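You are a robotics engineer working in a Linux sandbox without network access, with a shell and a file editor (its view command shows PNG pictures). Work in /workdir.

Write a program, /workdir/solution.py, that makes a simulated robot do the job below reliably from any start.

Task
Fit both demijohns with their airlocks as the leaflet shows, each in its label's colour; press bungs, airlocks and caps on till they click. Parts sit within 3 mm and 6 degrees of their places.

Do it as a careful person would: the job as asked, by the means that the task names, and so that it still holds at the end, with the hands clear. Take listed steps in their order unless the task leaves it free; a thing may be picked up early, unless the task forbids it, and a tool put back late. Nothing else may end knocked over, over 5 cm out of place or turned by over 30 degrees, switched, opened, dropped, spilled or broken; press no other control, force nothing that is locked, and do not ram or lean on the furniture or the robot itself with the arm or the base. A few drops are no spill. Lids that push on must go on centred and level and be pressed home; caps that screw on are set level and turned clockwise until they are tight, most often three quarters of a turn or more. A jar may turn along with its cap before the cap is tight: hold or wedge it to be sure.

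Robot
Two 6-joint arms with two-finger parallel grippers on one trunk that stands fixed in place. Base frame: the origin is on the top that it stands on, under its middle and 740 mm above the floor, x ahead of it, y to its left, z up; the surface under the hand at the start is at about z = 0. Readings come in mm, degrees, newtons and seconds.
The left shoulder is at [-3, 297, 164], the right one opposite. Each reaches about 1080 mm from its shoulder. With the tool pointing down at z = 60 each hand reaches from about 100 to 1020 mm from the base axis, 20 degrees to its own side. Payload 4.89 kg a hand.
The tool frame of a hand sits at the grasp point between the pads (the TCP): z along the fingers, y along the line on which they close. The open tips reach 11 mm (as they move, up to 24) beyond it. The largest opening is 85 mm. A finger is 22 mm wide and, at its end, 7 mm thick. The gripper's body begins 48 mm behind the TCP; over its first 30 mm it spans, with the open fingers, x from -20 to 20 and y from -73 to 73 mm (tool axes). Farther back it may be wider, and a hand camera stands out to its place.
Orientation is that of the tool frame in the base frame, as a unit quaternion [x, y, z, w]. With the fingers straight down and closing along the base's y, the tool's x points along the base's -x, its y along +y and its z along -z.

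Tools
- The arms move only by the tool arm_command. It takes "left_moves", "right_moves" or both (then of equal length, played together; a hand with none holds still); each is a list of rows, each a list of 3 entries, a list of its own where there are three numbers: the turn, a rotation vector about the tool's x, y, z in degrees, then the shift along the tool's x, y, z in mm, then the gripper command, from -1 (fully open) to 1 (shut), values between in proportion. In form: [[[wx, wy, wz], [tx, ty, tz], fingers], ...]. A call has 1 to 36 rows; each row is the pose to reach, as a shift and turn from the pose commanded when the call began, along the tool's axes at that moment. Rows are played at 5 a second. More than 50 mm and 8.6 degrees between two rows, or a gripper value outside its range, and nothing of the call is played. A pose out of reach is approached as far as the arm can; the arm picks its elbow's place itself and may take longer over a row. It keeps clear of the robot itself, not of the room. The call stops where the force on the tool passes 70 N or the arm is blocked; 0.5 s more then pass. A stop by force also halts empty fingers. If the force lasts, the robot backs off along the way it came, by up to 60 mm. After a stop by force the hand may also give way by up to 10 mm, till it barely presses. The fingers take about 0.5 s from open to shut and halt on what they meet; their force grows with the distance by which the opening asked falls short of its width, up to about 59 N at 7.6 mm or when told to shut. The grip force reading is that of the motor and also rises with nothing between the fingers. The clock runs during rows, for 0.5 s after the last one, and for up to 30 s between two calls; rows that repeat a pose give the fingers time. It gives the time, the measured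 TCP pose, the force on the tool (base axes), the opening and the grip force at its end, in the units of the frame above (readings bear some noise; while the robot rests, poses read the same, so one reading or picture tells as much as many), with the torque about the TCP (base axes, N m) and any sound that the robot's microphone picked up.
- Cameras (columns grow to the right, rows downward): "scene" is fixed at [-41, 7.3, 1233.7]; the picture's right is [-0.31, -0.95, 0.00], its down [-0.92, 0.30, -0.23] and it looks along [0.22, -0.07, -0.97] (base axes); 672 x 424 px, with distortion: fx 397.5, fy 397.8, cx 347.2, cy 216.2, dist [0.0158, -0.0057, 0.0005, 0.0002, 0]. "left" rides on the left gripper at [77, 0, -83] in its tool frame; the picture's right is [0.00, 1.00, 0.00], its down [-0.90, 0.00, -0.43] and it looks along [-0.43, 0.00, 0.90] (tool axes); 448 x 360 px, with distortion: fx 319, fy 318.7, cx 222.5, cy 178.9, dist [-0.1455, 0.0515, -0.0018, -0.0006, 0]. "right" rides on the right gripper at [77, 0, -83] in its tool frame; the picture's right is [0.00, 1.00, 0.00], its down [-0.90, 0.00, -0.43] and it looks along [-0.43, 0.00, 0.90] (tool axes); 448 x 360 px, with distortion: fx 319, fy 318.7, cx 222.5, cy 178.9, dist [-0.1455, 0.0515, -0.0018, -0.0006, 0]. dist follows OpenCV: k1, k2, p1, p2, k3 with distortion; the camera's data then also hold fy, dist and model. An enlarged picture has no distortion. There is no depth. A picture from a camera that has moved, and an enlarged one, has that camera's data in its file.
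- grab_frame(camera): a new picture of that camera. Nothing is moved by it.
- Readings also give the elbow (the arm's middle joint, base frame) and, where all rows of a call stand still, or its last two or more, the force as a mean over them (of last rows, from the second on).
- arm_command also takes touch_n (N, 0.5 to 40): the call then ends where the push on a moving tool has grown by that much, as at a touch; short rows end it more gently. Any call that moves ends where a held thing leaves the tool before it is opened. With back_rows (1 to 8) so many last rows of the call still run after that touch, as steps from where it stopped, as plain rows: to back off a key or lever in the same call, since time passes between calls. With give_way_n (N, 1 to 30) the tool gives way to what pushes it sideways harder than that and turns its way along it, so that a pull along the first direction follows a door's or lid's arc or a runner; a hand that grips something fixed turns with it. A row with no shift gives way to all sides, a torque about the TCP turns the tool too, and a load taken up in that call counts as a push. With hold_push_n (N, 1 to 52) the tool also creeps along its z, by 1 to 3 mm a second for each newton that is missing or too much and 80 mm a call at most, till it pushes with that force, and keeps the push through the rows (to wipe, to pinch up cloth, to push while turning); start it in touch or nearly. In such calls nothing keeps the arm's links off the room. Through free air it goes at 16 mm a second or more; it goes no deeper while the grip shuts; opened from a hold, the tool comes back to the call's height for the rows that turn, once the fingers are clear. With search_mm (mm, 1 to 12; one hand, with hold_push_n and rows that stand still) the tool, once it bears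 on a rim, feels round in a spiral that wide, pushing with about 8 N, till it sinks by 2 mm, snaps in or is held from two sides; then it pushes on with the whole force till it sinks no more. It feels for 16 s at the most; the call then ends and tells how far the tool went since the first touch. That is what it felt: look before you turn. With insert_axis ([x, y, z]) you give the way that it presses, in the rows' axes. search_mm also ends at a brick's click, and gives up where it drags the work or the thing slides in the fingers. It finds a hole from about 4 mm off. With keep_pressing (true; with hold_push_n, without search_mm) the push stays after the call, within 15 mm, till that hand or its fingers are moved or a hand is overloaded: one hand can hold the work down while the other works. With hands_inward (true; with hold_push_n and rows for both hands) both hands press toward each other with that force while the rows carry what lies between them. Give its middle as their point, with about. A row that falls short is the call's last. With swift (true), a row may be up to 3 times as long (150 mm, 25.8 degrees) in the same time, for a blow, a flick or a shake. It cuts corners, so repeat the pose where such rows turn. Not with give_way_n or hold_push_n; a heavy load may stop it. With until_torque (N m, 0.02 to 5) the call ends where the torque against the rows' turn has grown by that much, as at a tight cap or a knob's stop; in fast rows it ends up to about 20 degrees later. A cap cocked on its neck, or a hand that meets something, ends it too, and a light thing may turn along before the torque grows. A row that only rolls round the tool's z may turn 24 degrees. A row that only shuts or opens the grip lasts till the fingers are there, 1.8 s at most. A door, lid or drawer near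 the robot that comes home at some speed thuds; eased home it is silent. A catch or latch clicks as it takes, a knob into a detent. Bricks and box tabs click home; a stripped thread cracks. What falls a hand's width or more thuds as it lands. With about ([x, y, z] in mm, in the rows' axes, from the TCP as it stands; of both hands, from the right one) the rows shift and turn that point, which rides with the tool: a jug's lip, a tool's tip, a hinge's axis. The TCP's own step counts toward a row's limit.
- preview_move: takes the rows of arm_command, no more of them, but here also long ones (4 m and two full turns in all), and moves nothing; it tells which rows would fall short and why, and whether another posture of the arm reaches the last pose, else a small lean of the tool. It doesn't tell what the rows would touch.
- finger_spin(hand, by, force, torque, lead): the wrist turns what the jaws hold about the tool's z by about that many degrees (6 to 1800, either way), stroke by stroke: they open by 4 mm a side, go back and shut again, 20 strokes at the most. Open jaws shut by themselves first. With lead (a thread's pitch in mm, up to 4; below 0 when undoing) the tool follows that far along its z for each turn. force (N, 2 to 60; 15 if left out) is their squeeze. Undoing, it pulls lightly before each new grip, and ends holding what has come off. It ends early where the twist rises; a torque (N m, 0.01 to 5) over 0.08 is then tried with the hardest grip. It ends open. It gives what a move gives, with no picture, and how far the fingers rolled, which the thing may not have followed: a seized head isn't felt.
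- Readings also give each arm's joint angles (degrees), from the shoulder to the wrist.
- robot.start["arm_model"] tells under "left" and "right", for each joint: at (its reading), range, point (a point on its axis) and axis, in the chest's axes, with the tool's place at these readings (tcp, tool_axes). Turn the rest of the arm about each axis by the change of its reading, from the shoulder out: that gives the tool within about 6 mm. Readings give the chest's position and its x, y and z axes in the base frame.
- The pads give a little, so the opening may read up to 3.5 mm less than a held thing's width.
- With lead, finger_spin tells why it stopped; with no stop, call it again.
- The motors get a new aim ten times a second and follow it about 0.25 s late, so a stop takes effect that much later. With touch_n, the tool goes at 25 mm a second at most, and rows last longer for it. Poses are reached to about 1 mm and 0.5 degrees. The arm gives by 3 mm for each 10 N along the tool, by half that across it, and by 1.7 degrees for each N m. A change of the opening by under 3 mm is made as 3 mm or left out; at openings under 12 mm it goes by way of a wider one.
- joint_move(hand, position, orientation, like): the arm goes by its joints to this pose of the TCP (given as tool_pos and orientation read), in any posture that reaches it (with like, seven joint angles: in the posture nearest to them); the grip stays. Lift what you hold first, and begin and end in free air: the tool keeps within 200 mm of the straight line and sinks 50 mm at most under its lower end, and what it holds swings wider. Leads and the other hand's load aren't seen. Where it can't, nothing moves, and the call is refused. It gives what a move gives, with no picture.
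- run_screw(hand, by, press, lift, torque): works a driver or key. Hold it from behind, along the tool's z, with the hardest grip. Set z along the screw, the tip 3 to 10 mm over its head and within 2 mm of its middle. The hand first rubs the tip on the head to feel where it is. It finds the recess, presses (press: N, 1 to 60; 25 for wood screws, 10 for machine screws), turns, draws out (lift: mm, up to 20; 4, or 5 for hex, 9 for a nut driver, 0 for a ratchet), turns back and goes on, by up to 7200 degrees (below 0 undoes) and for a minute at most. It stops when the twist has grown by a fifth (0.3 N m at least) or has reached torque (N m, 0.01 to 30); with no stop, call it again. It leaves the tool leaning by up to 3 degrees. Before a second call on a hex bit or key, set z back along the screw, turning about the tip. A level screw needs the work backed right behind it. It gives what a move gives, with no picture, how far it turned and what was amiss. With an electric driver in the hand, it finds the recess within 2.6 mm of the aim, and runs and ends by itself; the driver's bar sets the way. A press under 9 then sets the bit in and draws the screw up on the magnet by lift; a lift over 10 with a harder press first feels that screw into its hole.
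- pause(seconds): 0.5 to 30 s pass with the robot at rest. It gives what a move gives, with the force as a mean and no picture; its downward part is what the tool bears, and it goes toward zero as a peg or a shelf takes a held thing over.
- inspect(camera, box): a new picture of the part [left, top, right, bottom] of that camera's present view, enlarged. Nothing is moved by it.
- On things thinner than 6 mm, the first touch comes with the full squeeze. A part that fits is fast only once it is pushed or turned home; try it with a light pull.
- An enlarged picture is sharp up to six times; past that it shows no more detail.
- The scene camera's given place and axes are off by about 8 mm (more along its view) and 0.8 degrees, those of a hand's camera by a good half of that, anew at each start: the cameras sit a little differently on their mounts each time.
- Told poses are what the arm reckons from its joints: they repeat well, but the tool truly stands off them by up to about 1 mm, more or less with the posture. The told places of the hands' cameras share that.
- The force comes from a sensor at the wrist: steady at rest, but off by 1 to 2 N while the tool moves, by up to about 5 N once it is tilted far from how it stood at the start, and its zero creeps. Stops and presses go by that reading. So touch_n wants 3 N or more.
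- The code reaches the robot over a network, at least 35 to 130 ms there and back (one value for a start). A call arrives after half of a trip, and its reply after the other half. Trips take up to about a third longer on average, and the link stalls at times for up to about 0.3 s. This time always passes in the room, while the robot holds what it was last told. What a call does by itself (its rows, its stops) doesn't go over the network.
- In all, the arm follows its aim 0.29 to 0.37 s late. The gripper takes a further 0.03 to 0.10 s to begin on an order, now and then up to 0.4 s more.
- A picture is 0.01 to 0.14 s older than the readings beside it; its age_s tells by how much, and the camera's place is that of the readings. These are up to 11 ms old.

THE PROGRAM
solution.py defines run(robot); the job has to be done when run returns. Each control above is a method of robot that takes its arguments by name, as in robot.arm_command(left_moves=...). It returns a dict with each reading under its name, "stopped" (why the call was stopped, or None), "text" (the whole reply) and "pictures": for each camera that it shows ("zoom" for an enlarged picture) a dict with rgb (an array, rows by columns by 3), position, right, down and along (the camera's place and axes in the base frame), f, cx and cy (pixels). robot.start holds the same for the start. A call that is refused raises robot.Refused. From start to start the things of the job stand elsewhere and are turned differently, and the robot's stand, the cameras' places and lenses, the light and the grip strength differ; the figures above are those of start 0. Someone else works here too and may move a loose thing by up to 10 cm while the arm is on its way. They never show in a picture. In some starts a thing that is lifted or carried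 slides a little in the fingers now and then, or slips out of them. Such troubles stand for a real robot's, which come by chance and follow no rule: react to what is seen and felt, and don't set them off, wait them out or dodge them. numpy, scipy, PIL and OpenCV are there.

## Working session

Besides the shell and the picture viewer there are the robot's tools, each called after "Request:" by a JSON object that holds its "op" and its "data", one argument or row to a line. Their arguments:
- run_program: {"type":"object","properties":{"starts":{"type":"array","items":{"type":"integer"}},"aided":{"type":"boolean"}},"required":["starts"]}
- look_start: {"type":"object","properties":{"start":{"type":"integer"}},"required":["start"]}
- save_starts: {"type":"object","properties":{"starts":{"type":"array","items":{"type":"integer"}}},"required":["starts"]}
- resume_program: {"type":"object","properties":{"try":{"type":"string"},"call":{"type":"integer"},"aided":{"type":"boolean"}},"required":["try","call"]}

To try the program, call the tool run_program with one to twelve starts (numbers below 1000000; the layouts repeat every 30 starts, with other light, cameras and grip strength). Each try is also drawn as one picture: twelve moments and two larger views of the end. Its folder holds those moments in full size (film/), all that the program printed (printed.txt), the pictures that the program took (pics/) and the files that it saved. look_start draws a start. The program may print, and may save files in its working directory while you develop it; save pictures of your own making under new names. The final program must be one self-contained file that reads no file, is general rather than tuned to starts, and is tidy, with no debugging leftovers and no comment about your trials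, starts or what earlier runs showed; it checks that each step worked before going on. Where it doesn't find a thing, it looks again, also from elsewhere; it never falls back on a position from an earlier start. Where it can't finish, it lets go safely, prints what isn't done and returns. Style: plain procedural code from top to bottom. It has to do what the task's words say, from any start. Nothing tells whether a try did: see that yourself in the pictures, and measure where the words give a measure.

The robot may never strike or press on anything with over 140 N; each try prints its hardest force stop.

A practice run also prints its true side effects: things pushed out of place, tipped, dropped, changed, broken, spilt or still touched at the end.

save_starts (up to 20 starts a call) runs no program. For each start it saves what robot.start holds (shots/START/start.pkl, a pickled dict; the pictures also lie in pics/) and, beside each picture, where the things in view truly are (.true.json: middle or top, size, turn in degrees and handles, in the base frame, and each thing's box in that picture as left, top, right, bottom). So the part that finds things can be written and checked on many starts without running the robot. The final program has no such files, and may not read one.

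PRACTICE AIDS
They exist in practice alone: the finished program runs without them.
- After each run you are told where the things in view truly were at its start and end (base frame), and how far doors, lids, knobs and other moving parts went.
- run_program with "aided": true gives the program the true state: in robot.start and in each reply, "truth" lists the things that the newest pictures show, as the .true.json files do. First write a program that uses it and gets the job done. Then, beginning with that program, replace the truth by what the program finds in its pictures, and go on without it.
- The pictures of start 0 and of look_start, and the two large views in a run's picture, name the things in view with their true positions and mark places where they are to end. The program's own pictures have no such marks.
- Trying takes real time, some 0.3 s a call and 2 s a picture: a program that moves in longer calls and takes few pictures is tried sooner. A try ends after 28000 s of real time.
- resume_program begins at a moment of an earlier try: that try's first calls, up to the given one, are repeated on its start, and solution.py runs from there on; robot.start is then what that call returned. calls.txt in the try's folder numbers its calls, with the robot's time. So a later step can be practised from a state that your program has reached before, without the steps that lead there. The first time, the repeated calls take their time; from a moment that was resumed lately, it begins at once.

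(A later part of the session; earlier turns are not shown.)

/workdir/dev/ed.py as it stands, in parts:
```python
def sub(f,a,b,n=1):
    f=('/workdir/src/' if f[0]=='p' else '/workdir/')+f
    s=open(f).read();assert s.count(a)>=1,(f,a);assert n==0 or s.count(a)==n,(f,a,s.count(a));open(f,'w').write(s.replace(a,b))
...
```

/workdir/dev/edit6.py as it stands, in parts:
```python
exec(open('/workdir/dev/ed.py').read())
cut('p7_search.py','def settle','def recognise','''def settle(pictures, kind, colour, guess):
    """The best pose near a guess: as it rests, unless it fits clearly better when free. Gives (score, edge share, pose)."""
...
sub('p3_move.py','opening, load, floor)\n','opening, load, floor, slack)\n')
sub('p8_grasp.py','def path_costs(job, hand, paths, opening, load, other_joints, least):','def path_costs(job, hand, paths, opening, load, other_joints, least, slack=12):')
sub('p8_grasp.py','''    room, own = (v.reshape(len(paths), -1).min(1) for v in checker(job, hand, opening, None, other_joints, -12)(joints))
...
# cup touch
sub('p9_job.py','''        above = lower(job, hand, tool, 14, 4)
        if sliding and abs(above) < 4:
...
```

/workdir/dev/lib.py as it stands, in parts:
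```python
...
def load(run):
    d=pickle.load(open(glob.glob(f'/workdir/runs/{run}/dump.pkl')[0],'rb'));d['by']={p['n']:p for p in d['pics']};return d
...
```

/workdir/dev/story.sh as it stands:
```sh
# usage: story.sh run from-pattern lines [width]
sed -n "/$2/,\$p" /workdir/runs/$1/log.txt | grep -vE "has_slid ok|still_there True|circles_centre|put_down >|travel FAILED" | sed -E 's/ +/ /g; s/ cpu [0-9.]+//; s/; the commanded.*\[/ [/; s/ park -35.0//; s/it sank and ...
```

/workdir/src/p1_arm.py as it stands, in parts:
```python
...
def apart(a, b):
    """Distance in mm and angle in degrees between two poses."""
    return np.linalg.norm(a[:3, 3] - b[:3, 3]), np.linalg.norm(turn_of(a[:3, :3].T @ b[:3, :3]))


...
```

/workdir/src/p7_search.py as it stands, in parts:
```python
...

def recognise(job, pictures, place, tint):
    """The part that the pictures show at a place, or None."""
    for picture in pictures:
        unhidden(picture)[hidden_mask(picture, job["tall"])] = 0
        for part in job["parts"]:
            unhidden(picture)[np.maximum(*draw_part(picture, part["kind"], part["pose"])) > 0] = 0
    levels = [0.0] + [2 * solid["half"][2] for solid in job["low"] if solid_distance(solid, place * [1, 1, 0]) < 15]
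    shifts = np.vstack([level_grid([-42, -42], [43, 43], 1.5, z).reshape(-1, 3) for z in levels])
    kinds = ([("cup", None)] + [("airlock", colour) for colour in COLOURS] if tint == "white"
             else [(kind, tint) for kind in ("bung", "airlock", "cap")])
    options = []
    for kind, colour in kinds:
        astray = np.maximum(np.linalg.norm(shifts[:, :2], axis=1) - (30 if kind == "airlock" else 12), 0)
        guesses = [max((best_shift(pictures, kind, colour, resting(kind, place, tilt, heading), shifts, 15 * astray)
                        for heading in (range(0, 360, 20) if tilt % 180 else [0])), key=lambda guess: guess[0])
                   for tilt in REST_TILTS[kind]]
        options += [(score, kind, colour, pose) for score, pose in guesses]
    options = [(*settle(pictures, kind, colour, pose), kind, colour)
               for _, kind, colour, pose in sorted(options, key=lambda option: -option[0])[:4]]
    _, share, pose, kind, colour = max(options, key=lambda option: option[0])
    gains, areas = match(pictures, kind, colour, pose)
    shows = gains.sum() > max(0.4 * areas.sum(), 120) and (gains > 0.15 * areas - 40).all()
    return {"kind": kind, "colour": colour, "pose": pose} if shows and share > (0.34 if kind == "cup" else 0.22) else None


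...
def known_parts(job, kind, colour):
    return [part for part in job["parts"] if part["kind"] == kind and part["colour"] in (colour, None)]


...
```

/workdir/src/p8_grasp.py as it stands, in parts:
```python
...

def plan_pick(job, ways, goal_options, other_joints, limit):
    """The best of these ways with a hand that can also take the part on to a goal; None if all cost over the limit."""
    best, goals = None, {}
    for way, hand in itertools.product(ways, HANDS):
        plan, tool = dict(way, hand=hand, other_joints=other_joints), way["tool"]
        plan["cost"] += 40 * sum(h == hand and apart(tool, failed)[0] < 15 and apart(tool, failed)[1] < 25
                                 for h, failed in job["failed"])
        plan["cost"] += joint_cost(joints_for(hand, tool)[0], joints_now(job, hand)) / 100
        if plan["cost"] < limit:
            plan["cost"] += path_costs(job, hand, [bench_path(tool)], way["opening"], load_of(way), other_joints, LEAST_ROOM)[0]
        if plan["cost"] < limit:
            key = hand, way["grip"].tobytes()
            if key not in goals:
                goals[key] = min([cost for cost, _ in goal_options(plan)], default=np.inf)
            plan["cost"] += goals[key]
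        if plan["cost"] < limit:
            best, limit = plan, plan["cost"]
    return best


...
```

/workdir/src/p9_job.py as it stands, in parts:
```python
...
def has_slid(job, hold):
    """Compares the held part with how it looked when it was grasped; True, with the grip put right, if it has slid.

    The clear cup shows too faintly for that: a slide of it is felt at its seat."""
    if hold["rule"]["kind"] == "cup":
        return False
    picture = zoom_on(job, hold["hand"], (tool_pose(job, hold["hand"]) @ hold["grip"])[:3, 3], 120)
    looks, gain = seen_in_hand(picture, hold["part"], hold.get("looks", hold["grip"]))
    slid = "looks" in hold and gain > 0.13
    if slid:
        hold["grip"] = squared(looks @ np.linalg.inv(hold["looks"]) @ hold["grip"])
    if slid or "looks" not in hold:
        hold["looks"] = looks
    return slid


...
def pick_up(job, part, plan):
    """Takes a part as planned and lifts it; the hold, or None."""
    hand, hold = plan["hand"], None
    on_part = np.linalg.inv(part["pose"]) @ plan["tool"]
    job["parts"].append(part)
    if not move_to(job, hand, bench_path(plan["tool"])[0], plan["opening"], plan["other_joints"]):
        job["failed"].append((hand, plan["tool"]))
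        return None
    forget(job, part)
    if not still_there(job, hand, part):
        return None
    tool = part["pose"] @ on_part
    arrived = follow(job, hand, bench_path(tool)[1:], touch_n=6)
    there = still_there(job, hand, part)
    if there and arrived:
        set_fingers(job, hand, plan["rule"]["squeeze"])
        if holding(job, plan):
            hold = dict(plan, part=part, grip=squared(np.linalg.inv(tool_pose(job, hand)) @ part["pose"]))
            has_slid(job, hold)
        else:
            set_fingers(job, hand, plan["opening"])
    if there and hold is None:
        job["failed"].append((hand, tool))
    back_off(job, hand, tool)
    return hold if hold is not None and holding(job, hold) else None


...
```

```bash
cd /workdir && cat dev/r1.py dev/r5.py dev/lib.py dev/ed.py; grep -E "recognise|FORCED|fit " runs/028_start23/log.txt | sed -E 's/ +/ /g; s/ cpu [0-9.]+//' | cut -c1-150 | sed -n 1,32p
```

```text
exec(open('/workdir/dev/lib.py').read())
# collect all recognise events with truth
def true_part(p,place):
    best=None
    for t in p['truth'] or []:
        n=t['name'];kind='cup' if n=='bubble cup' else 'cap' if n.endswith('cap') else 'bung' if n.endswith('bung') else 'airlock' if n.endswith('airlock') else None
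        if kind is None: continue
        dist=np.linalg.norm(np.array(t['centre'])[:2]-place[:2])
        if dist<45 and t['centre'][2]<100 and (best is None or dist<best[0]): best=(dist,kind,t)
    return best
E=[]
for name,d in dumps('02[2-9]_start*'):
    by={p['n']:p for p in d['pics']}
    for p in d['pics']:
        if 'rec' in p:
            r=p['rec'];ps=[by[n] for n in r['ns']];place=r['found']['pose'][:3,3] if r['found'] else r['place']
            t=true_part(ps[-1],place)
            E.append(dict(run=name,pics=ps,rec=r,true=t,tall=d['job']['tall'],necks=d['job']['necks']))
pickle.dump(E,open('dev/recs.pkl','wb'))
import collections
c=collections.Counter((e['rec']['found'] and (e['rec']['found']['kind'],int(round(angle_between(e['rec']['found']['pose'][:3,2],UP)/30)*30)), e['true'] and (e['true'][1],int(round(e['true'][2]['tilt']/30)*30))) for e in E)
for k,v in sorted(c.items(),key=str): print(k,v)
ims=[]
for kind,lo,hi,cnt in (('cap',150,181,4),('cap',0,20,2),('cup',150,181,2),('cup',0,20,2),('cup',80,100,5)):
    seen=collections.Counter();k=0
    for e in E[::-1]:
        if e['true'] and e['true'][1]==kind and lo<=e['true'][2]['tilt']<hi and seen[e['run']]<1+(lo==150 and kind=='cup') and k<cnt and len(e['pics'])==2:
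            seen[e['run']]+=1;k+=1
            for p in e['pics']:
                x,y=project(p,e['true'][2]['centre']).astype(int);im=np.pad(p['rgb'],((100,100),(100,100),(0,0)))[y+20:y+180,x+20:x+180]
                im=cv2.resize(im,None,fx=1.5,fy=1.5);cv2.putText(im,f"{kind} {e['true'][2]['tilt']}",(4,16),0,0.55,(255,255,0),1);ims.append(im)
save('a',ims,8)
exec(open('/workdir/dev/lib.py').read())
import collections
E=pickle.load(open('dev/recs.pkl','rb'));R=collections.defaultdict(list);seen=collections.Counter()
for e in E[int(sys.argv[1])::2]:
    t=e['true'];key=(e['run'],t and (t[1],t[2]['tilt']//30));seen[key]+=1
    if t and (seen[key]>2 or (t[1] in ('airlock','cap') and t[2]['tilt'] in (0,90))): continue
    job=dict(tall=e['tall'],low=e['rec']['low'],parts=e['rec']['parts']);f=recognise(job,e['pics'],e['rec']['place'],e['rec']['tint'])
    tt=t and (t[1],int(round(min(t[2]['tilt'],180-t[2]['tilt'])/30)*30));ff=f and (f['kind'],int(round(min(angle_between(f['pose'][:3,2],UP),angle_between(f['pose'][:3,2],-UP))/30)*30))
    d=sorted(job['dbg'])[::-1]
    if tt!=ff: print('WRONG',e['run'],e['rec']['ns'],tt,ff,d[:3])
    elif t:
        R[tt,'share'].append(d[0][1]);oth=[o for o in d[1:] if (o[2],min(o[3],180-o[3])//20)!=(d[0][2],min(d[0][3],180-d[0][3])//20)]
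        if oth and oth[0][0]/d[0][0]>0.85: print('close',e['run'],e['rec']['ns'],d)
        if oth: R[tt,'second'].append(oth[0][0]/d[0][0])
    else: R['none','share'].append(d[0][1])
    for p in e['pics']:
        for k in ('tints','edges','unhidden'): p.pop(k,None)
for k,v in sorted(R.items(),key=str): print(k,len(v),np.percentile(v,[0,10,50,90,100]))
import glob,pickle,json,sys,time
for f in sorted(glob.glob('/workdir/src/p[0-9]*.py')): exec(compile(open(f).read(),f,'exec'))
np.set_printoptions(precision=2,suppress=True,linewidth=170)
a=np.radians(25.46)
CAM=make_pose(np.c_[[0,1,0],[-np.cos(a),0,-np.sin(a)],[-np.sin(a),0,np.cos(a)]],[77.9,0,-82.7])
def save(name,ims,cols):
    H=max(i.shape[0] for i in ims);W=max(i.shape[1] for i in ims);M=np.zeros(((len(ims)+cols-1)//cols*H,cols*W,3),np.uint8)
    for k,i in enumerate(ims):
        i=np.nan_to_num(i)
        if i.ndim==2:i=np.dstack([i]*3)
        M[k//cols*H:k//cols*H+i.shape[0],k%cols*W:k%cols*W+i.shape[1]]=np.clip(i,0,255)
    cv2.imwrite('/workdir/pics/'+name+'.png',M[:,:,::-1])
def dumps(pat='01[12]_start*'):
    for f in sorted(glob.glob('/workdir/runs/'+pat+'/dump.pkl')):
        yield f.split('/')[-2],pickle.load(open(f,'rb'))
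def overlay(p,kind=None,pose=None,text=None):
    im=p['rgb'].copy()
    if kind is None and 'fit' in p: kind,_,pose=p['fit']
    if kind is not None:
        for m,c in zip(draw_part(p,kind,pose),((0,255,255),(255,0,255))):
            cv2.drawContours(im,cv2.findContours((m>60).astype(np.uint8),cv2.RETR_LIST,cv2.CHAIN_APPROX_NONE)[0],-1,c,1)
    for c,i,o in p.get('circles',[]):
        for r in (i,o): cv2.polylines(im,[np.round(project(p,c+r*ring(60))*16).astype(np.int32)],True,(0,255,255),1,cv2.LINE_AA,4)
    cv2.putText(im,text or str(p.get('n','')),(4,16),0,0.55,(0,0,0),3);cv2.putText(im,text or str(p.get('n','')),(4,16),0,0.55,(255,255,0),1)
    return im
def load(run):
    d=pickle.load(open(glob.glob(f'/workdir/runs/{run}/dump.pkl')[0],'rb'));d['by']={p['n']:p for p in d['pics']};return d
def fake(job,left=PARKED,right=PARKED):
    job.setdefault('wall',750.)
    job['reading']={}
    for h,q in zip(HANDS,(left,right)):
        T=skeleton(h,q)[0][0]
        job['reading'].update({h+'_joint angles':np.insert(q,2,0),h+'_tool_pos':T[:3,3],h+'_orientation':Rotation.from_matrix(T[:3,:3]).as_quat(),h+'_grip_width':85})
    return job
def sub(f,a,b,n=1):
    f=('/workdir/src/' if f[0]=='p' else '/workdir/')+f
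    s=open(f).read();assert s.count(a)>=1,(f,a);assert n==0 or s.count(a)==n,(f,a,s.count(a));open(f,'w').write(s.replace(a,b))
def cut(f,a,b,new):
    f=('/workdir/src/' if f[0]=='p' else '/workdir/')+f
    s=open(f).read();i=s.index(a);j=s.index(b,i) if b else len(s);open(f,'w').write(s[:i]+new+s[j:])
[ 74.2] recognise red bung [366.4 398.4 15.1] tilt 0 hd 0 m [96. 97.] err [ 0.4 -0.6 0.1] Ttilt 0 #31
[ 83.6] recognise green airlock [138. 29.5 17.7] tilt 90 hd 59 m [101. 88.] err [-0. 0.5 -0.3] Ttilt 90 #35
[ 94.1] recognise red airlock [ 331.7 -338.9 18. ] tilt 90 hd 119 m [90. 92.] err [ 0.7 0.1 -0. ] Ttilt 90 #39
[ 101.2] recognise green cap [ 232.9 -376.7 6. ] tilt 0 hd 0 m [91. 89.] err [-0.1 -0.7 0. ] Ttilt 0 #43
[ 111.3] recognise red cap [ 1.3 -193.1 6. ] tilt 0 hd 0 m [90. 93.] err [ 0.3 -0.1 0. ] Ttilt 0 #47
[ 128.3] recognise green bung [ 49.8 197.8 15.1] tilt 0 hd 0 m [94. 92.] err [-0.2 -1.2 0.1] Ttilt 0 #52
[ 137.2] recognise None cup [358.7 208. 18. ] tilt 0 hd 0 m [ 95. 113.] err [-0.3 -1. 0. ] Ttilt 0 #56
[ 145.1] recognise None cup [362.4 155. 18. ] tilt 0 hd 0 m [119. 86.] err [-0.6 -1. 0. ] Ttilt 0 #60
[ 145.1] fit > red bung
[ 184.2] recognise red cap [387.5 462.9 15.1] tilt 23 hd -70 m [82. 94.] err [386.5 655.9 9.1] Ttilt 0 #77
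[ 192.9] recognise NONE at [398.6 748.9 18. ] red (2 pics) #81
[ 249.9] recognise red cap [ 1.7 -193.5 6. ] tilt 0 hd 0 m [90. 93.] err [ 0.7 -0.5 0. ] Ttilt 0 #106
[ 268.7] recognise red cap [383.5 459.4 19.9] tilt 25 hd -58 m [90. 91.] err [382.5 652.4 13.9] Ttilt 0 #111
[ 284.9] recognise red cap [ 0.8 -192.6 6. ] tilt 0 hd 0 m [88. 93.] err [-0.2 0.4 0. ] Ttilt 0 #115
[ 300.4] recognise red cap [383.8 459.6 19.7] tilt 23 hd -57 m [89. 91.] err [382.8 652.6 13.7] Ttilt 0 #119
[ 322.1] recognise red cap [ 0.3 -192.8 6. ] tilt 0 hd 0 m [90. 93.] err [-0.7 0.2 0. ] Ttilt 0 #124
[ 390.5] recognise red cap [383.4 460.1 18.7] tilt 22 hd -50 m [88. 92.] err [382.4 653.1 12.7] Ttilt 0 #150
[ 405.7] recognise red cap [ 0.8 -192.6 6. ] tilt 0 hd 0 m [90. 93.] err [-0.2 0.4 0. ] Ttilt 0 #154
[ 421.5] recognise red bung [384. 457.8 15.1] tilt 0 hd 0 m [92. 87.] err [-1. -7.2 -2.9] Ttilt 61 #158
[ 460.3] recognise red bung [386.4 465. 17.5] tilt 59 hd -91 m [96. 94.] err [-0.6 1. 0.5] Ttilt 62 #174
[ 516.6] fit === red bung True #199
[ 516.6] fit > green bung
[ 564.2] fit === green bung True #224
[ 564.2] fit > red airlock
[ 628.2] fit === red airlock True #250
[ 628.2] fit > green airlock
[ 704.2] fit === green airlock True #274
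[ 704.2] fit > red cup
[ 746.1] fit === red cup True #293
[ 746.1] fit > green cup
[ 761.3] FORCED DROP cup lift 5 10 [359.5 209.3 139.3] w 14.4
[ 777.1] recognise None cup [361.2 234.5 10.5] tilt 90 hd 89 m [ 90. 106.] err [ 0.2 0.5 -0.5] Ttilt 90 #308
```

```bash
cd /workdir && cat > dev/r6.py <<'E'
exec(open('/workdir/dev/lib.py').read())
import collections
E=pickle.load(open('dev/recs.pkl','rb'));R=collections.defaultdict(list);seen=collections.Counter()
_settle=settle;LOG=[]
def settle(pictures,kind,colour,guess):
    r=_settle(pictures,kind,colour,guess);LOG.append((r[0],kind));return r
for e in E[int(sys.argv[1])::2]:
    t=e['true']
    if not t or t[1] not in ('bung','cap') or e['rec']['tint']=='white': continue
    key=(t[1],t[2]['tilt']//30);seen[key]+=1
    if seen[key]>14: continue
    LOG.clear()
    job=dict(tall=e['tall'],low=e['rec']['low'],parts=e['rec']['parts']);f=recognise(job,e['pics'],e['rec']['place'],e['rec']['tint'])
    a=max([s for s,k in LOG if k==t[1]],default=1e-9);b=max([s for s,k in LOG if k!=t[1]],default=0)
    R[key].append(round(b/a,2))
    for p in e['pics']:
        for k in ('tints','edges','unhidden'): p.pop(k,None)
for k,v in sorted(R.items(),key=str): print(k,sorted(map(float,v)))
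E
python dev/r1.py > /dev/null; (python dev/r6.py 0 > /tmp/a.txt &  python dev/r6.py 1 > /tmp/b.txt; wait); cat /tmp/a.txt /tmp/b.txt
```

```text
('bung', 0) [0.49, 0.5, 0.5, 0.54, 0.55, 0.58, 0.63, 0.65, 0.67, 0.68, 0.73, 0.76, 0.76, 0.83]
('bung', 2) [0.5, 0.5, 0.53, 0.73, 1.03, 1.08, 1.28]
('bung', 3) [0.6]
('cap', 0) [0.53, 0.54, 0.54, 0.56, 0.56, 0.57, 0.58, 0.59, 0.59, 0.59, 0.62, 0.62, 0.63, 0.67]
('cap', 3) [0.39]
('cap', 6) [0.56, 0.59, 0.61, 0.62, 0.62, 0.63, 0.63, 0.63, 0.65, 0.66, 0.66, 0.67, 0.68, 0.69]
('bung', 0) [0.44, 0.5, 0.55, 0.65, 0.7, 0.71, 0.73, 0.75, 0.76, 0.78, 0.8, 0.81, 0.83, 0.85]
('bung', 2) [0.52, 0.65, 0.75, 1.81]
('cap', 0) [0.53, 0.54, 0.54, 0.55, 0.56, 0.56, 0.57, 0.58, 0.59, 0.62, 0.63, 0.63, 0.63, 0.63]
('cap', 3) [0.64]
('cap', 6) [0.58, 0.62, 0.62, 0.62, 0.63, 0.63, 0.64, 0.64, 0.64, 0.66, 0.66, 0.67, 0.67, 0.67]
```

```bash
cd /workdir && cat > /tmp/e.py <<'E'
exec(open('/workdir/dev/ed.py').read())
sub('p7_search.py','''def recognise(job, pictures, place, tint):''','''def is_elsewhere(job, kind, colour, place):
    """Whether the only part of this kind and colour is known to be far from a place."""
    return colour is not None and (kind in job["fitted"][colour] or any(
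        np.linalg.norm(part["pose"][:3, 3] - place) > 130 for part in known_parts(job, kind, colour)))


def recognise(job, pictures, place, tint):''')
sub('p7_search.py','''    _, share, pose, kind, colour = max(options, key=lambda option: option[0])
''','''    _, share, pose, kind, colour = max(
        options, key=lambda option: option[0] * (0.75 if is_elsewhere(job, *option[3:], place) else 1))
''')
sub('p8_grasp.py','''        plan["cost"] += 40 * sum(h == hand and apart(tool, failed)[0] < 15 and apart(tool, failed)[1] < 25
                                 for h, failed in job["failed"])
''','''        plan["cost"] += sum(failure_toll(plan, failed) for failed in job["failed"])
''')
sub('p8_grasp.py','''def plan_pick(''','''def failure_toll(plan, failed):
    """What a plan costs the more for being like one that has failed."""
    distance, angle = apart(plan["tool"], failed["tool"])
    return (30 * (plan["hand"] == failed["hand"] and distance < 15 and angle < 25)
            + 15 * (plan["rule"] == failed["rule"] and distance < 40))


def plan_pick(''')
sub('p9_job.py','''job["failed"].append((hand, plan["tool"]))''','''job["failed"].append(plan)''')
sub('p9_job.py','''job["failed"].append((hand, tool))''','''job["failed"].append(plan)''')
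sub('p9_job.py','The clear cup shows too faintly for that','The white cup shows too faintly for that')
E
python /tmp/e.py && sh dev/mk.sh tail.py
```

```text
1875 solution.py
```

Request:
{"op": "run_program", "data": {
  "starts": [60,61,62,63,64,65,66,67,68,69,70,71],
  "aided": true
}}

```text
start 60: the program ran to its end; ended at 599 s after 248 calls; force stops 0; side effects: none; picture: runs/029_start60/film.png
truly, at the start (base frame, mm): bubble cup middle [166.0, 84.0, 18.0], turned 65.0 degrees; bubble cup middle [158.0, 203.0, 18.0], turned -47.0 degrees; red bung middle [100.0, 147.0, 15.0], turned -97.0 degrees; red airlock middle [294.0, -396.0, 18.0], turned 118.0 degrees; red airlock cap middle [425.0, -277.0, 6.0], turned -5.0 degrees; green bung middle [281.0, 457.0, 15.0], turned 180.0 degrees; green airlock middle [218.0, -431.0, 18.0], turned 13.0 degrees; green airlock cap middle [452.0, -361.0, 6.0], turned -17.0 degrees
truly, at the end (base frame, mm): bubble cup middle [320.0, 116.0, 241.0], turned 96.0 degrees; bubble cup middle [321.0, -56.0, 241.0], turned 46.0 degrees; red bung middle [320.0, 115.0, 197.0], turned -70.0 degrees; red airlock middle [320.0, 115.0, 229.0], turned -133.0 degrees; red airlock cap middle [320.0, 115.0, 266.0], turned 10.0 degrees; green bung middle [320.0, -55.0, 197.0], turned -167.0 degrees; green airlock middle [320.0, -55.0, 229.0], turned -141.0 degrees; green airlock cap middle [320.0, -55.0, 266.0], turned 33.0 degrees
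Both demijohns are fitted.
calls 248 pics 70 cpu 41 clock 599.0

start 61: the program ran to its end; ended at 614 s after 258 calls; force stops 0; side effects: none; picture: runs/029_start61/film.png
truly, at the start (base frame, mm): bubble cup middle [216.0, 82.0, 18.0], turned 16.0 degrees; bubble cup middle [227.0, -29.0, 18.0], turned 83.0 degrees; red bung middle [426.0, 292.0, 15.0], turned -123.0 degrees; red airlock middle [307.0, -411.0, 18.0], turned 153.0 degrees; red airlock cap middle [207.0, -178.0, 6.0], turned -140.0 degrees; green bung middle [422.0, 190.0, 15.0], turned -153.0 degrees; green airlock middle [398.0, -244.0, 39.0], turned -117.0 degrees; green airlock cap middle [108.0, -197.0, 6.0], turned -59.0 degrees; airlock leaflet middle [621.0, 203.0, 133.0], turned -96.0 degrees; bung block middle [310.0, 190.0, 10.0], turned -90.0 degrees
truly, at the end (base frame, mm): bubble cup middle [320.0, -156.0, 241.0], turned -15.0 degrees; bubble cup middle [321.0, 15.0, 241.0], turned 89.0 degrees; red bung middle [320.0, 15.0, 197.0], turned -168.0 degrees; red airlock middle [320.0, 15.0, 229.0], turned -21.0 degrees; red airlock cap middle [320.0, 15.0, 266.0], turned -77.0 degrees; green bung middle [320.0, -155.0, 197.0], turned -74.0 degrees; green airlock middle [320.0, -155.0, 229.0], turned -106.0 degrees; green airlock cap middle [320.0, -155.0, 266.0], turned -83.0 degrees
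Both demijohns are fitted.
calls 258 pics 76 cpu 49 clock 614.0

start 62: the program ran to its end; ended at 624 s after 251 calls; force stops 0; side effects: none; picture: runs/029_start62/film.png
truly, at the start (base frame, mm): bubble cup middle [360.0, 213.0, 18.0], turned 176.0 degrees; bubble cup middle [400.0, 374.0, 18.0], turned 106.0 degrees; red bung middle [326.0, 481.0, 15.0], turned -127.0 degrees; red airlock middle [358.0, -341.0, 18.0], turned -35.0 degrees; green bung middle [275.0, 214.0, 16.0], turned 113.0 degrees; green airlock middle [202.0, -83.0, 18.0], turned 143.0 degrees; green airlock cap middle [200.0, -201.0, 6.0], turned 86.0 degrees; airlock leaflet middle [618.0, 304.0, 133.0], turned -103.0 degrees; bung block middle [310.0, 290.0, 10.0], turned -90.0 degrees; airlock block middle [310.0, -230.0, 14.0], turned -90.0 degrees
truly, at the end (base frame, mm): bubble cup middle [321.0, 115.0, 241.0], turned -178.0 degrees; bubble cup middle [320.0, -54.0, 241.0], turned 45.0 degrees; red bung middle [320.0, 115.0, 197.0], turned 166.0 degrees; red airlock middle [320.0, 115.0, 229.0], turned -135.0 degrees; red airlock cap middle [320.0, 115.0, 266.0], turned -17.0 degrees; green bung middle [320.0, -55.0, 197.0], turned 128.0 degrees; green airlock middle [320.0, -55.0, 229.0], turned -149.0 degrees; green airlock cap middle [320.0, -55.0, 266.0], turned 102.0 degrees
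Both demijohns are fitted.
calls 251 pics 70 cpu 44 clock 623.6

start 63: the program ran to its end; ended at 594 s after 250 calls; force stops 0; side effects: none; picture: runs/029_start63/film.png
truly, at the start (base frame, mm): bubble cup middle [177.0, 234.0, 18.0], turned -120.0 degrees; bubble cup middle [168.0, 77.0, 18.0], turned 132.0 degrees; red bung middle [256.0, 427.0, 15.0], turned 114.0 degrees; red airlock middle [383.0, -160.0, 21.0], turned -138.0 degrees; red airlock cap middle [378.0, -372.0, 6.0], turned 165.0 degrees; green bung middle [210.0, 161.0, 15.0], turned -8.0 degrees; green airlock middle [201.0, -11.0, 18.0], turned -15.0 degrees; green airlock cap middle [203.0, -373.0, 6.0], turned 53.0 degrees; airlock leaflet middle [601.0, 317.0, 133.0], turned -69.0 degrees; airlock block middle [310.0, -230.0, 14.0], turned -90.0 degrees
truly, at the end (base frame, mm): bubble cup middle [320.0, -56.0, 241.0], turned 74.0 degrees; bubble cup middle [320.0, 116.0, 241.0], turned 141.0 degrees; red bung middle [320.0, 115.0, 197.0], turned 43.0 degrees; red airlock middle [320.0, 115.0, 229.0], turned -59.0 degrees; red airlock cap middle [320.0, 115.0, 266.0], turned -124.0 degrees; green bung middle [320.0, -55.0, 197.0], turned -26.0 degrees; green airlock middle [320.0, -55.0, 229.0], turned -43.0 degrees; green airlock cap middle [320.0, -55.0, 266.0], turned -111.0 degrees
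Both demijohns are fitted.
calls 250 pics 70 cpu 42 clock 594.3

start 64: the program ran to its end; ended at 678 s after 292 calls; force stops 0; side effects: none; picture: runs/029_start64/film.png
truly, at the start (base frame, mm): bubble cup middle [186.0, 213.0, 18.0], turned 138.0 degrees; bubble cup middle [453.0, 261.0, 18.0], turned -94.0 degrees; red bung middle [409.0, 430.0, 15.0], turned 78.0 degrees; red airlock middle [449.0, -174.0, 18.0], turned -19.0 degrees; red airlock cap middle [318.0, -323.0, 6.0], turned -140.0 degrees; green bung middle [272.0, 393.0, 15.0], turned -16.0 degrees; green airlock middle [341.0, -166.0, 18.0], turned 0.0 degrees; green airlock cap middle [196.0, -77.0, 6.0], turned 31.0 degrees; airlock leaflet middle [586.0, 306.0, 133.0], turned -91.0 degrees; bung block middle [310.0, 290.0, 10.0], turned -90.0 degrees; airlock block middle [310.0, -230.0, 14.0], turned -90.0 degrees
truly, at the end (base frame, mm): bubble cup middle [321.0, 115.0, 241.0], turned 136.0 degrees; bubble cup middle [319.0, -55.0, 241.0], turned -132.0 degrees; red bung middle [320.0, 115.0, 197.0], turned 109.0 degrees; red airlock middle [320.0, 115.0, 229.0], turned -120.0 degrees; red airlock cap middle [320.0, 115.0, 266.0], turned -82.0 degrees; green bung middle [320.0, -55.0, 197.0], turned 149.0 degrees; green airlock middle [320.0, -55.0, 229.0], turned -137.0 degrees; green airlock cap middle [320.0, -55.0, 266.0], turned 29.0 degrees
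Both demijohns are fitted.
calls 292 pics 87 cpu 54 clock 678.0

start 65: the program ran to its end; ended at 636 s after 282 calls; force stops 0; side effects: none; picture: runs/029_start65/film.png
truly, at the start (base frame, mm): bubble cup middle [250.0, 384.0, 18.0], turned -176.0 degrees; bubble cup middle [230.0, 427.0, 18.0], turned 51.0 degrees; red bung middle [441.0, 244.0, 15.0], turned -108.0 degrees; red airlock middle [206.0, -330.0, 18.0], turned 49.0 degrees; red airlock cap middle [438.0, -46.0, 6.0], turned 53.0 degrees; green bung middle [468.0, 36.0, 15.0], turned -158.0 degrees; green airlock middle [313.0, -339.0, 18.0], turned 133.0 degrees; green airlock cap middle [200.0, 53.0, 6.0], turned 38.0 degrees; airlock leaflet middle [659.0, 313.0, 133.0], turned -81.0 degrees; bung block middle [310.0, 290.0, 10.0], turned -90.0 degrees; airlock block middle [310.0, -230.0, 14.0], turned -90.0 degrees
truly, at the end (base frame, mm): bubble cup middle [320.0, 115.0, 241.0], turned -11.0 degrees; bubble cup middle [319.0, -54.0, 241.0], turned -167.0 degrees; red bung middle [320.0, 115.0, 197.0], turned -105.0 degrees; red airlock middle [320.0, 115.0, 229.0], turned -121.0 degrees; red airlock cap middle [320.0, 115.0, 266.0], turned 65.0 degrees; green bung middle [320.0, -55.0, 197.0], turned -158.0 degrees; green airlock middle [320.0, -55.0, 229.0], turned -60.0 degrees; green airlock cap middle [320.0, -55.0, 266.0], turned 99.0 degrees
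Both demijohns are fitted.
calls 282 pics 84 cpu 47 clock 635.8

start 66: the program ran to its end; ended at 654 s after 280 calls; force stops 0; side effects: none; picture: runs/029_start66/film.png
truly, at the start (base frame, mm): bubble cup middle [221.0, 90.0, 18.0], turned -120.0 degrees; bubble cup middle [284.0, 300.0, 18.0], turned -71.0 degrees; red bung middle [294.0, 368.0, 15.0], turned 158.0 degrees; red airlock middle [128.0, -67.0, 18.0], turned 24.0 degrees; red airlock cap middle [446.0, -394.0, 6.0], turned -40.0 degrees; green bung middle [118.0, 167.0, 15.0], turned -139.0 degrees; green airlock middle [190.0, -160.0, 18.0], turned 4.0 degrees; green airlock cap middle [295.0, -419.0, 6.0], turned -104.0 degrees; bung block middle [310.0, 190.0, 10.0], turned -90.0 degrees; airlock leaflet middle [632.0, 348.0, 133.0], turned -73.0 degrees
truly, at the end (base frame, mm): bubble cup middle [321.0, 15.0, 241.0], turned -136.0 degrees; bubble cup middle [319.0, -155.0, 241.0], turned -105.0 degrees; red bung middle [320.0, 15.0, 197.0], turned 144.0 degrees; red airlock middle [320.0, 15.0, 229.0], turned 138.0 degrees; red airlock cap middle [320.0, 15.0, 266.0], turned 22.0 degrees; green bung middle [320.0, -155.0, 197.0], turned -144.0 degrees; green airlock middle [320.0, -155.0, 229.0], turned 7.0 degrees; green airlock cap middle [320.0, -155.0, 266.0], turned -117.0 degrees
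Both demijohns are fitted.
calls 280 pics 83 cpu 45 clock 653.8

start 67: the program ran to its end; ended at 558 s after 251 calls; force stops 0; side effects: none; picture: runs/029_start67/film.png
truly, at the start (base frame, mm): bubble cup middle [406.0, 362.0, 18.0], turned -166.0 degrees; bubble cup middle [397.0, 161.0, 18.0], turned 76.0 degrees; red bung middle [458.0, 137.0, 15.0], turned -56.0 degrees; red airlock middle [415.0, -101.0, 21.0], turned 54.0 degrees; red airlock cap middle [348.0, -416.0, 6.0], turned -128.0 degrees; green bung middle [265.0, 327.0, 15.0], turned 24.0 degrees; green airlock middle [491.0, -385.0, 18.0], turned 141.0 degrees; green airlock cap middle [147.0, -245.0, 6.0], turned 138.0 degrees; airlock block middle [310.0, -280.0, 14.0], turned -90.0 degrees
truly, at the end (base frame, mm): bubble cup middle [320.0, -105.0, 241.0], turned 119.0 degrees; bubble cup middle [321.0, 65.0, 241.0], turned 58.0 degrees; red bung middle [320.0, 65.0, 197.0], turned -47.0 degrees; red airlock middle [320.0, 65.0, 229.0], turned -131.0 degrees; green bung middle [320.0, -105.0, 197.0], turned 72.0 degrees; green airlock middle [320.0, -105.0, 229.0], turned -150.0 degrees; green airlock cap middle [320.0, -105.0, 266.0], turned -129.0 degrees
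Both demijohns are fitted.
calls 251 pics 70 cpu 39 clock 557.5

start 68: the program ran to its end; ended at 764 s after 325 calls; force stops 0; side effects: none; picture: runs/029_start68/film.png
truly, at the start (base frame, mm): bubble cup middle [271.0, 298.0, 18.0], turned 88.0 degrees; bubble cup middle [400.0, 261.0, 18.0], turned 97.0 degrees; red airlock middle [156.0, -237.0, 18.0], turned -83.0 degrees; red airlock cap middle [443.0, -401.0, 6.0], turned 128.0 degrees; green bung middle [192.0, -108.0, 15.0], turned 83.0 degrees; green airlock middle [280.0, -261.0, 18.0], turned -174.0 degrees; green airlock cap middle [222.0, -451.0, 6.0], turned 34.0 degrees; airlock leaflet middle [578.0, 214.0, 133.0], turned -86.0 degrees; airlock block middle [310.0, -330.0, 14.0], turned -90.0 degrees; bung block middle [310.0, 190.0, 10.0], turned -90.0 degrees
truly, at the end (base frame, mm): bubble cup middle [319.0, -155.0, 241.0], turned 64.0 degrees; bubble cup middle [321.0, 15.0, 241.0], turned 64.0 degrees; red bung middle [320.0, 15.0, 197.0], turned 161.0 degrees; red airlock middle [320.0, 15.0, 229.0], turned -14.0 degrees; red airlock cap middle [320.0, 15.0, 266.0], turned -169.0 degrees; green bung middle [320.0, -155.0, 197.0], turned 87.0 degrees; green airlock cap middle [320.0, -155.0, 266.0], turned -13.0 degrees
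Both demijohns are fitted.
calls 325 pics 99 cpu 64 clock 764.0

start 69: the program ran to its end; ended at 602 s after 239 calls; force stops 0; side effects: none; picture: runs/029_start69/film.png
truly, at the start (base frame, mm): bubble cup middle [243.0, 220.0, 18.0], turned 107.0 degrees; bubble cup middle [336.0, 480.0, 18.0], turned -161.0 degrees; red bung middle [143.0, 213.0, 15.0], turned 37.0 degrees; red airlock middle [291.0, -334.0, 18.0], turned -11.0 degrees; red airlock cap middle [490.0, -236.0, 6.0], turned 12.0 degrees; green bung middle [435.0, 352.0, 15.0], turned 59.0 degrees; green airlock middle [450.0, -176.0, 18.0], turned -178.0 degrees; green airlock cap middle [72.0, -184.0, 6.0], turned 136.0 degrees; airlock leaflet middle [615.0, 384.0, 133.0], turned -101.0 degrees; airlock block middle [310.0, -230.0, 14.0], turned -90.0 degrees
truly, at the end (base frame, mm): bubble cup middle [153.0, 195.0, 18.0], turned 110.0 degrees; bubble cup middle [320.0, 116.0, 241.0], turned 133.0 degrees; red bung middle [320.0, 115.0, 197.0], turned 65.0 degrees; red airlock middle [320.0, 115.0, 229.0], turned -120.0 degrees; red airlock cap middle [320.0, 115.0, 266.0], turned 48.0 degrees; green bung middle [320.0, -55.0, 197.0], turned -9.0 degrees; green airlock middle [320.0, -55.0, 229.0], turned -130.0 degrees; green airlock cap middle [72.0, -184.0, 6.0], turned 136.0 degrees; airlock leaflet middle [615.0, 384.0, 133.0], turned -101.0 degrees
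Not done: cup on the green demijohn, cap on the green demijohn
calls 239 pics 77 cpu 148 clock 601.7

start 70: the program ran to its end; ended at 676 s after 284 calls; force stops 0; side effects: none; picture: runs/029_start70/film.png
truly, at the start (base frame, mm): bubble cup middle [210.0, 110.0, 18.0], turned -74.0 degrees; bubble cup middle [167.0, 278.0, 18.0], turned -49.0 degrees; red bung middle [288.0, 313.0, 15.0], turned -63.0 degrees; red airlock middle [71.0, -286.0, 18.0], turned -84.0 degrees; red airlock cap middle [502.0, -120.0, 6.0], turned 60.0 degrees; green bung middle [466.0, 4.0, 15.0], turned -101.0 degrees; green airlock middle [199.0, -216.0, 18.0], turned 12.0 degrees; green airlock cap middle [438.0, -329.0, 6.0], turned -165.0 degrees; airlock leaflet middle [565.0, 365.0, 133.0], turned -102.0 degrees; bung block middle [310.0, 190.0, 10.0], turned -90.0 degrees; airlock block middle [310.0, -330.0, 14.0], turned -90.0 degrees
truly, at the end (base frame, mm): bubble cup middle [321.0, 15.0, 241.0], turned -73.0 degrees; bubble cup middle [319.0, -156.0, 241.0], turned 136.0 degrees; red bung middle [320.0, 15.0, 197.0], turned -104.0 degrees; red airlock middle [320.0, 15.0, 229.0], turned -103.0 degrees; red airlock cap middle [320.0, 15.0, 266.0], turned 58.0 degrees; green bung middle [320.0, -155.0, 197.0], turned -118.0 degrees; green airlock middle [320.0, -155.0, 229.0], turned -61.0 degrees; green airlock cap middle [320.0, -155.0, 266.0], turned -130.0 degrees; airlock leaflet middle [565.0, 365.0, 133.0], turned -102.0 degrees
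Both demijohns are fitted.
calls 284 pics 80 cpu 54 clock 675.5

start 71: the program ran to its end; ended at 648 s after 265 calls; force stops 0; side effects: none; picture: runs/029_start71/film.png
truly, at the start (base frame, mm): bubble cup middle [209.0, 169.0, 18.0], turned 125.0 degrees; bubble cup middle [202.0, 278.0, 18.0], turned -149.0 degrees; red bung middle [186.0, 102.0, 15.0], turned 116.0 degrees; red airlock middle [193.0, -41.0, 18.0], turned 108.0 degrees; red airlock cap middle [144.0, -203.0, 6.0], turned -106.0 degrees; green bung middle [384.0, 339.0, 15.0], turned 131.0 degrees; green airlock cap middle [432.0, -197.0, 6.0], turned -150.0 degrees; airlock block middle [310.0, -330.0, 14.0], turned -90.0 degrees
truly, at the end (base frame, mm): bubble cup middle [320.0, 14.0, 241.0], turned 115.0 degrees; bubble cup middle [320.0, -154.0, 241.0], turned 15.0 degrees; red bung middle [320.0, 15.0, 197.0], turned 103.0 degrees; red airlock middle [320.0, 15.0, 229.0], turned -113.0 degrees; red airlock cap middle [320.0, 15.0, 266.0], turned 166.0 degrees; green bung middle [320.0, -155.0, 197.0], turned 61.0 degrees; green airlock middle [320.0, -155.0, 229.0], turned -76.0 degrees; green airlock cap middle [320.0, -155.0, 266.0], turned -127.0 degrees; airlock leaflet middle [568.0, 378.0, 133.0], turned -92.0 degrees
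Both demijohns are fitted.
calls 265 pics 76 cpu 42 clock 647.7
```

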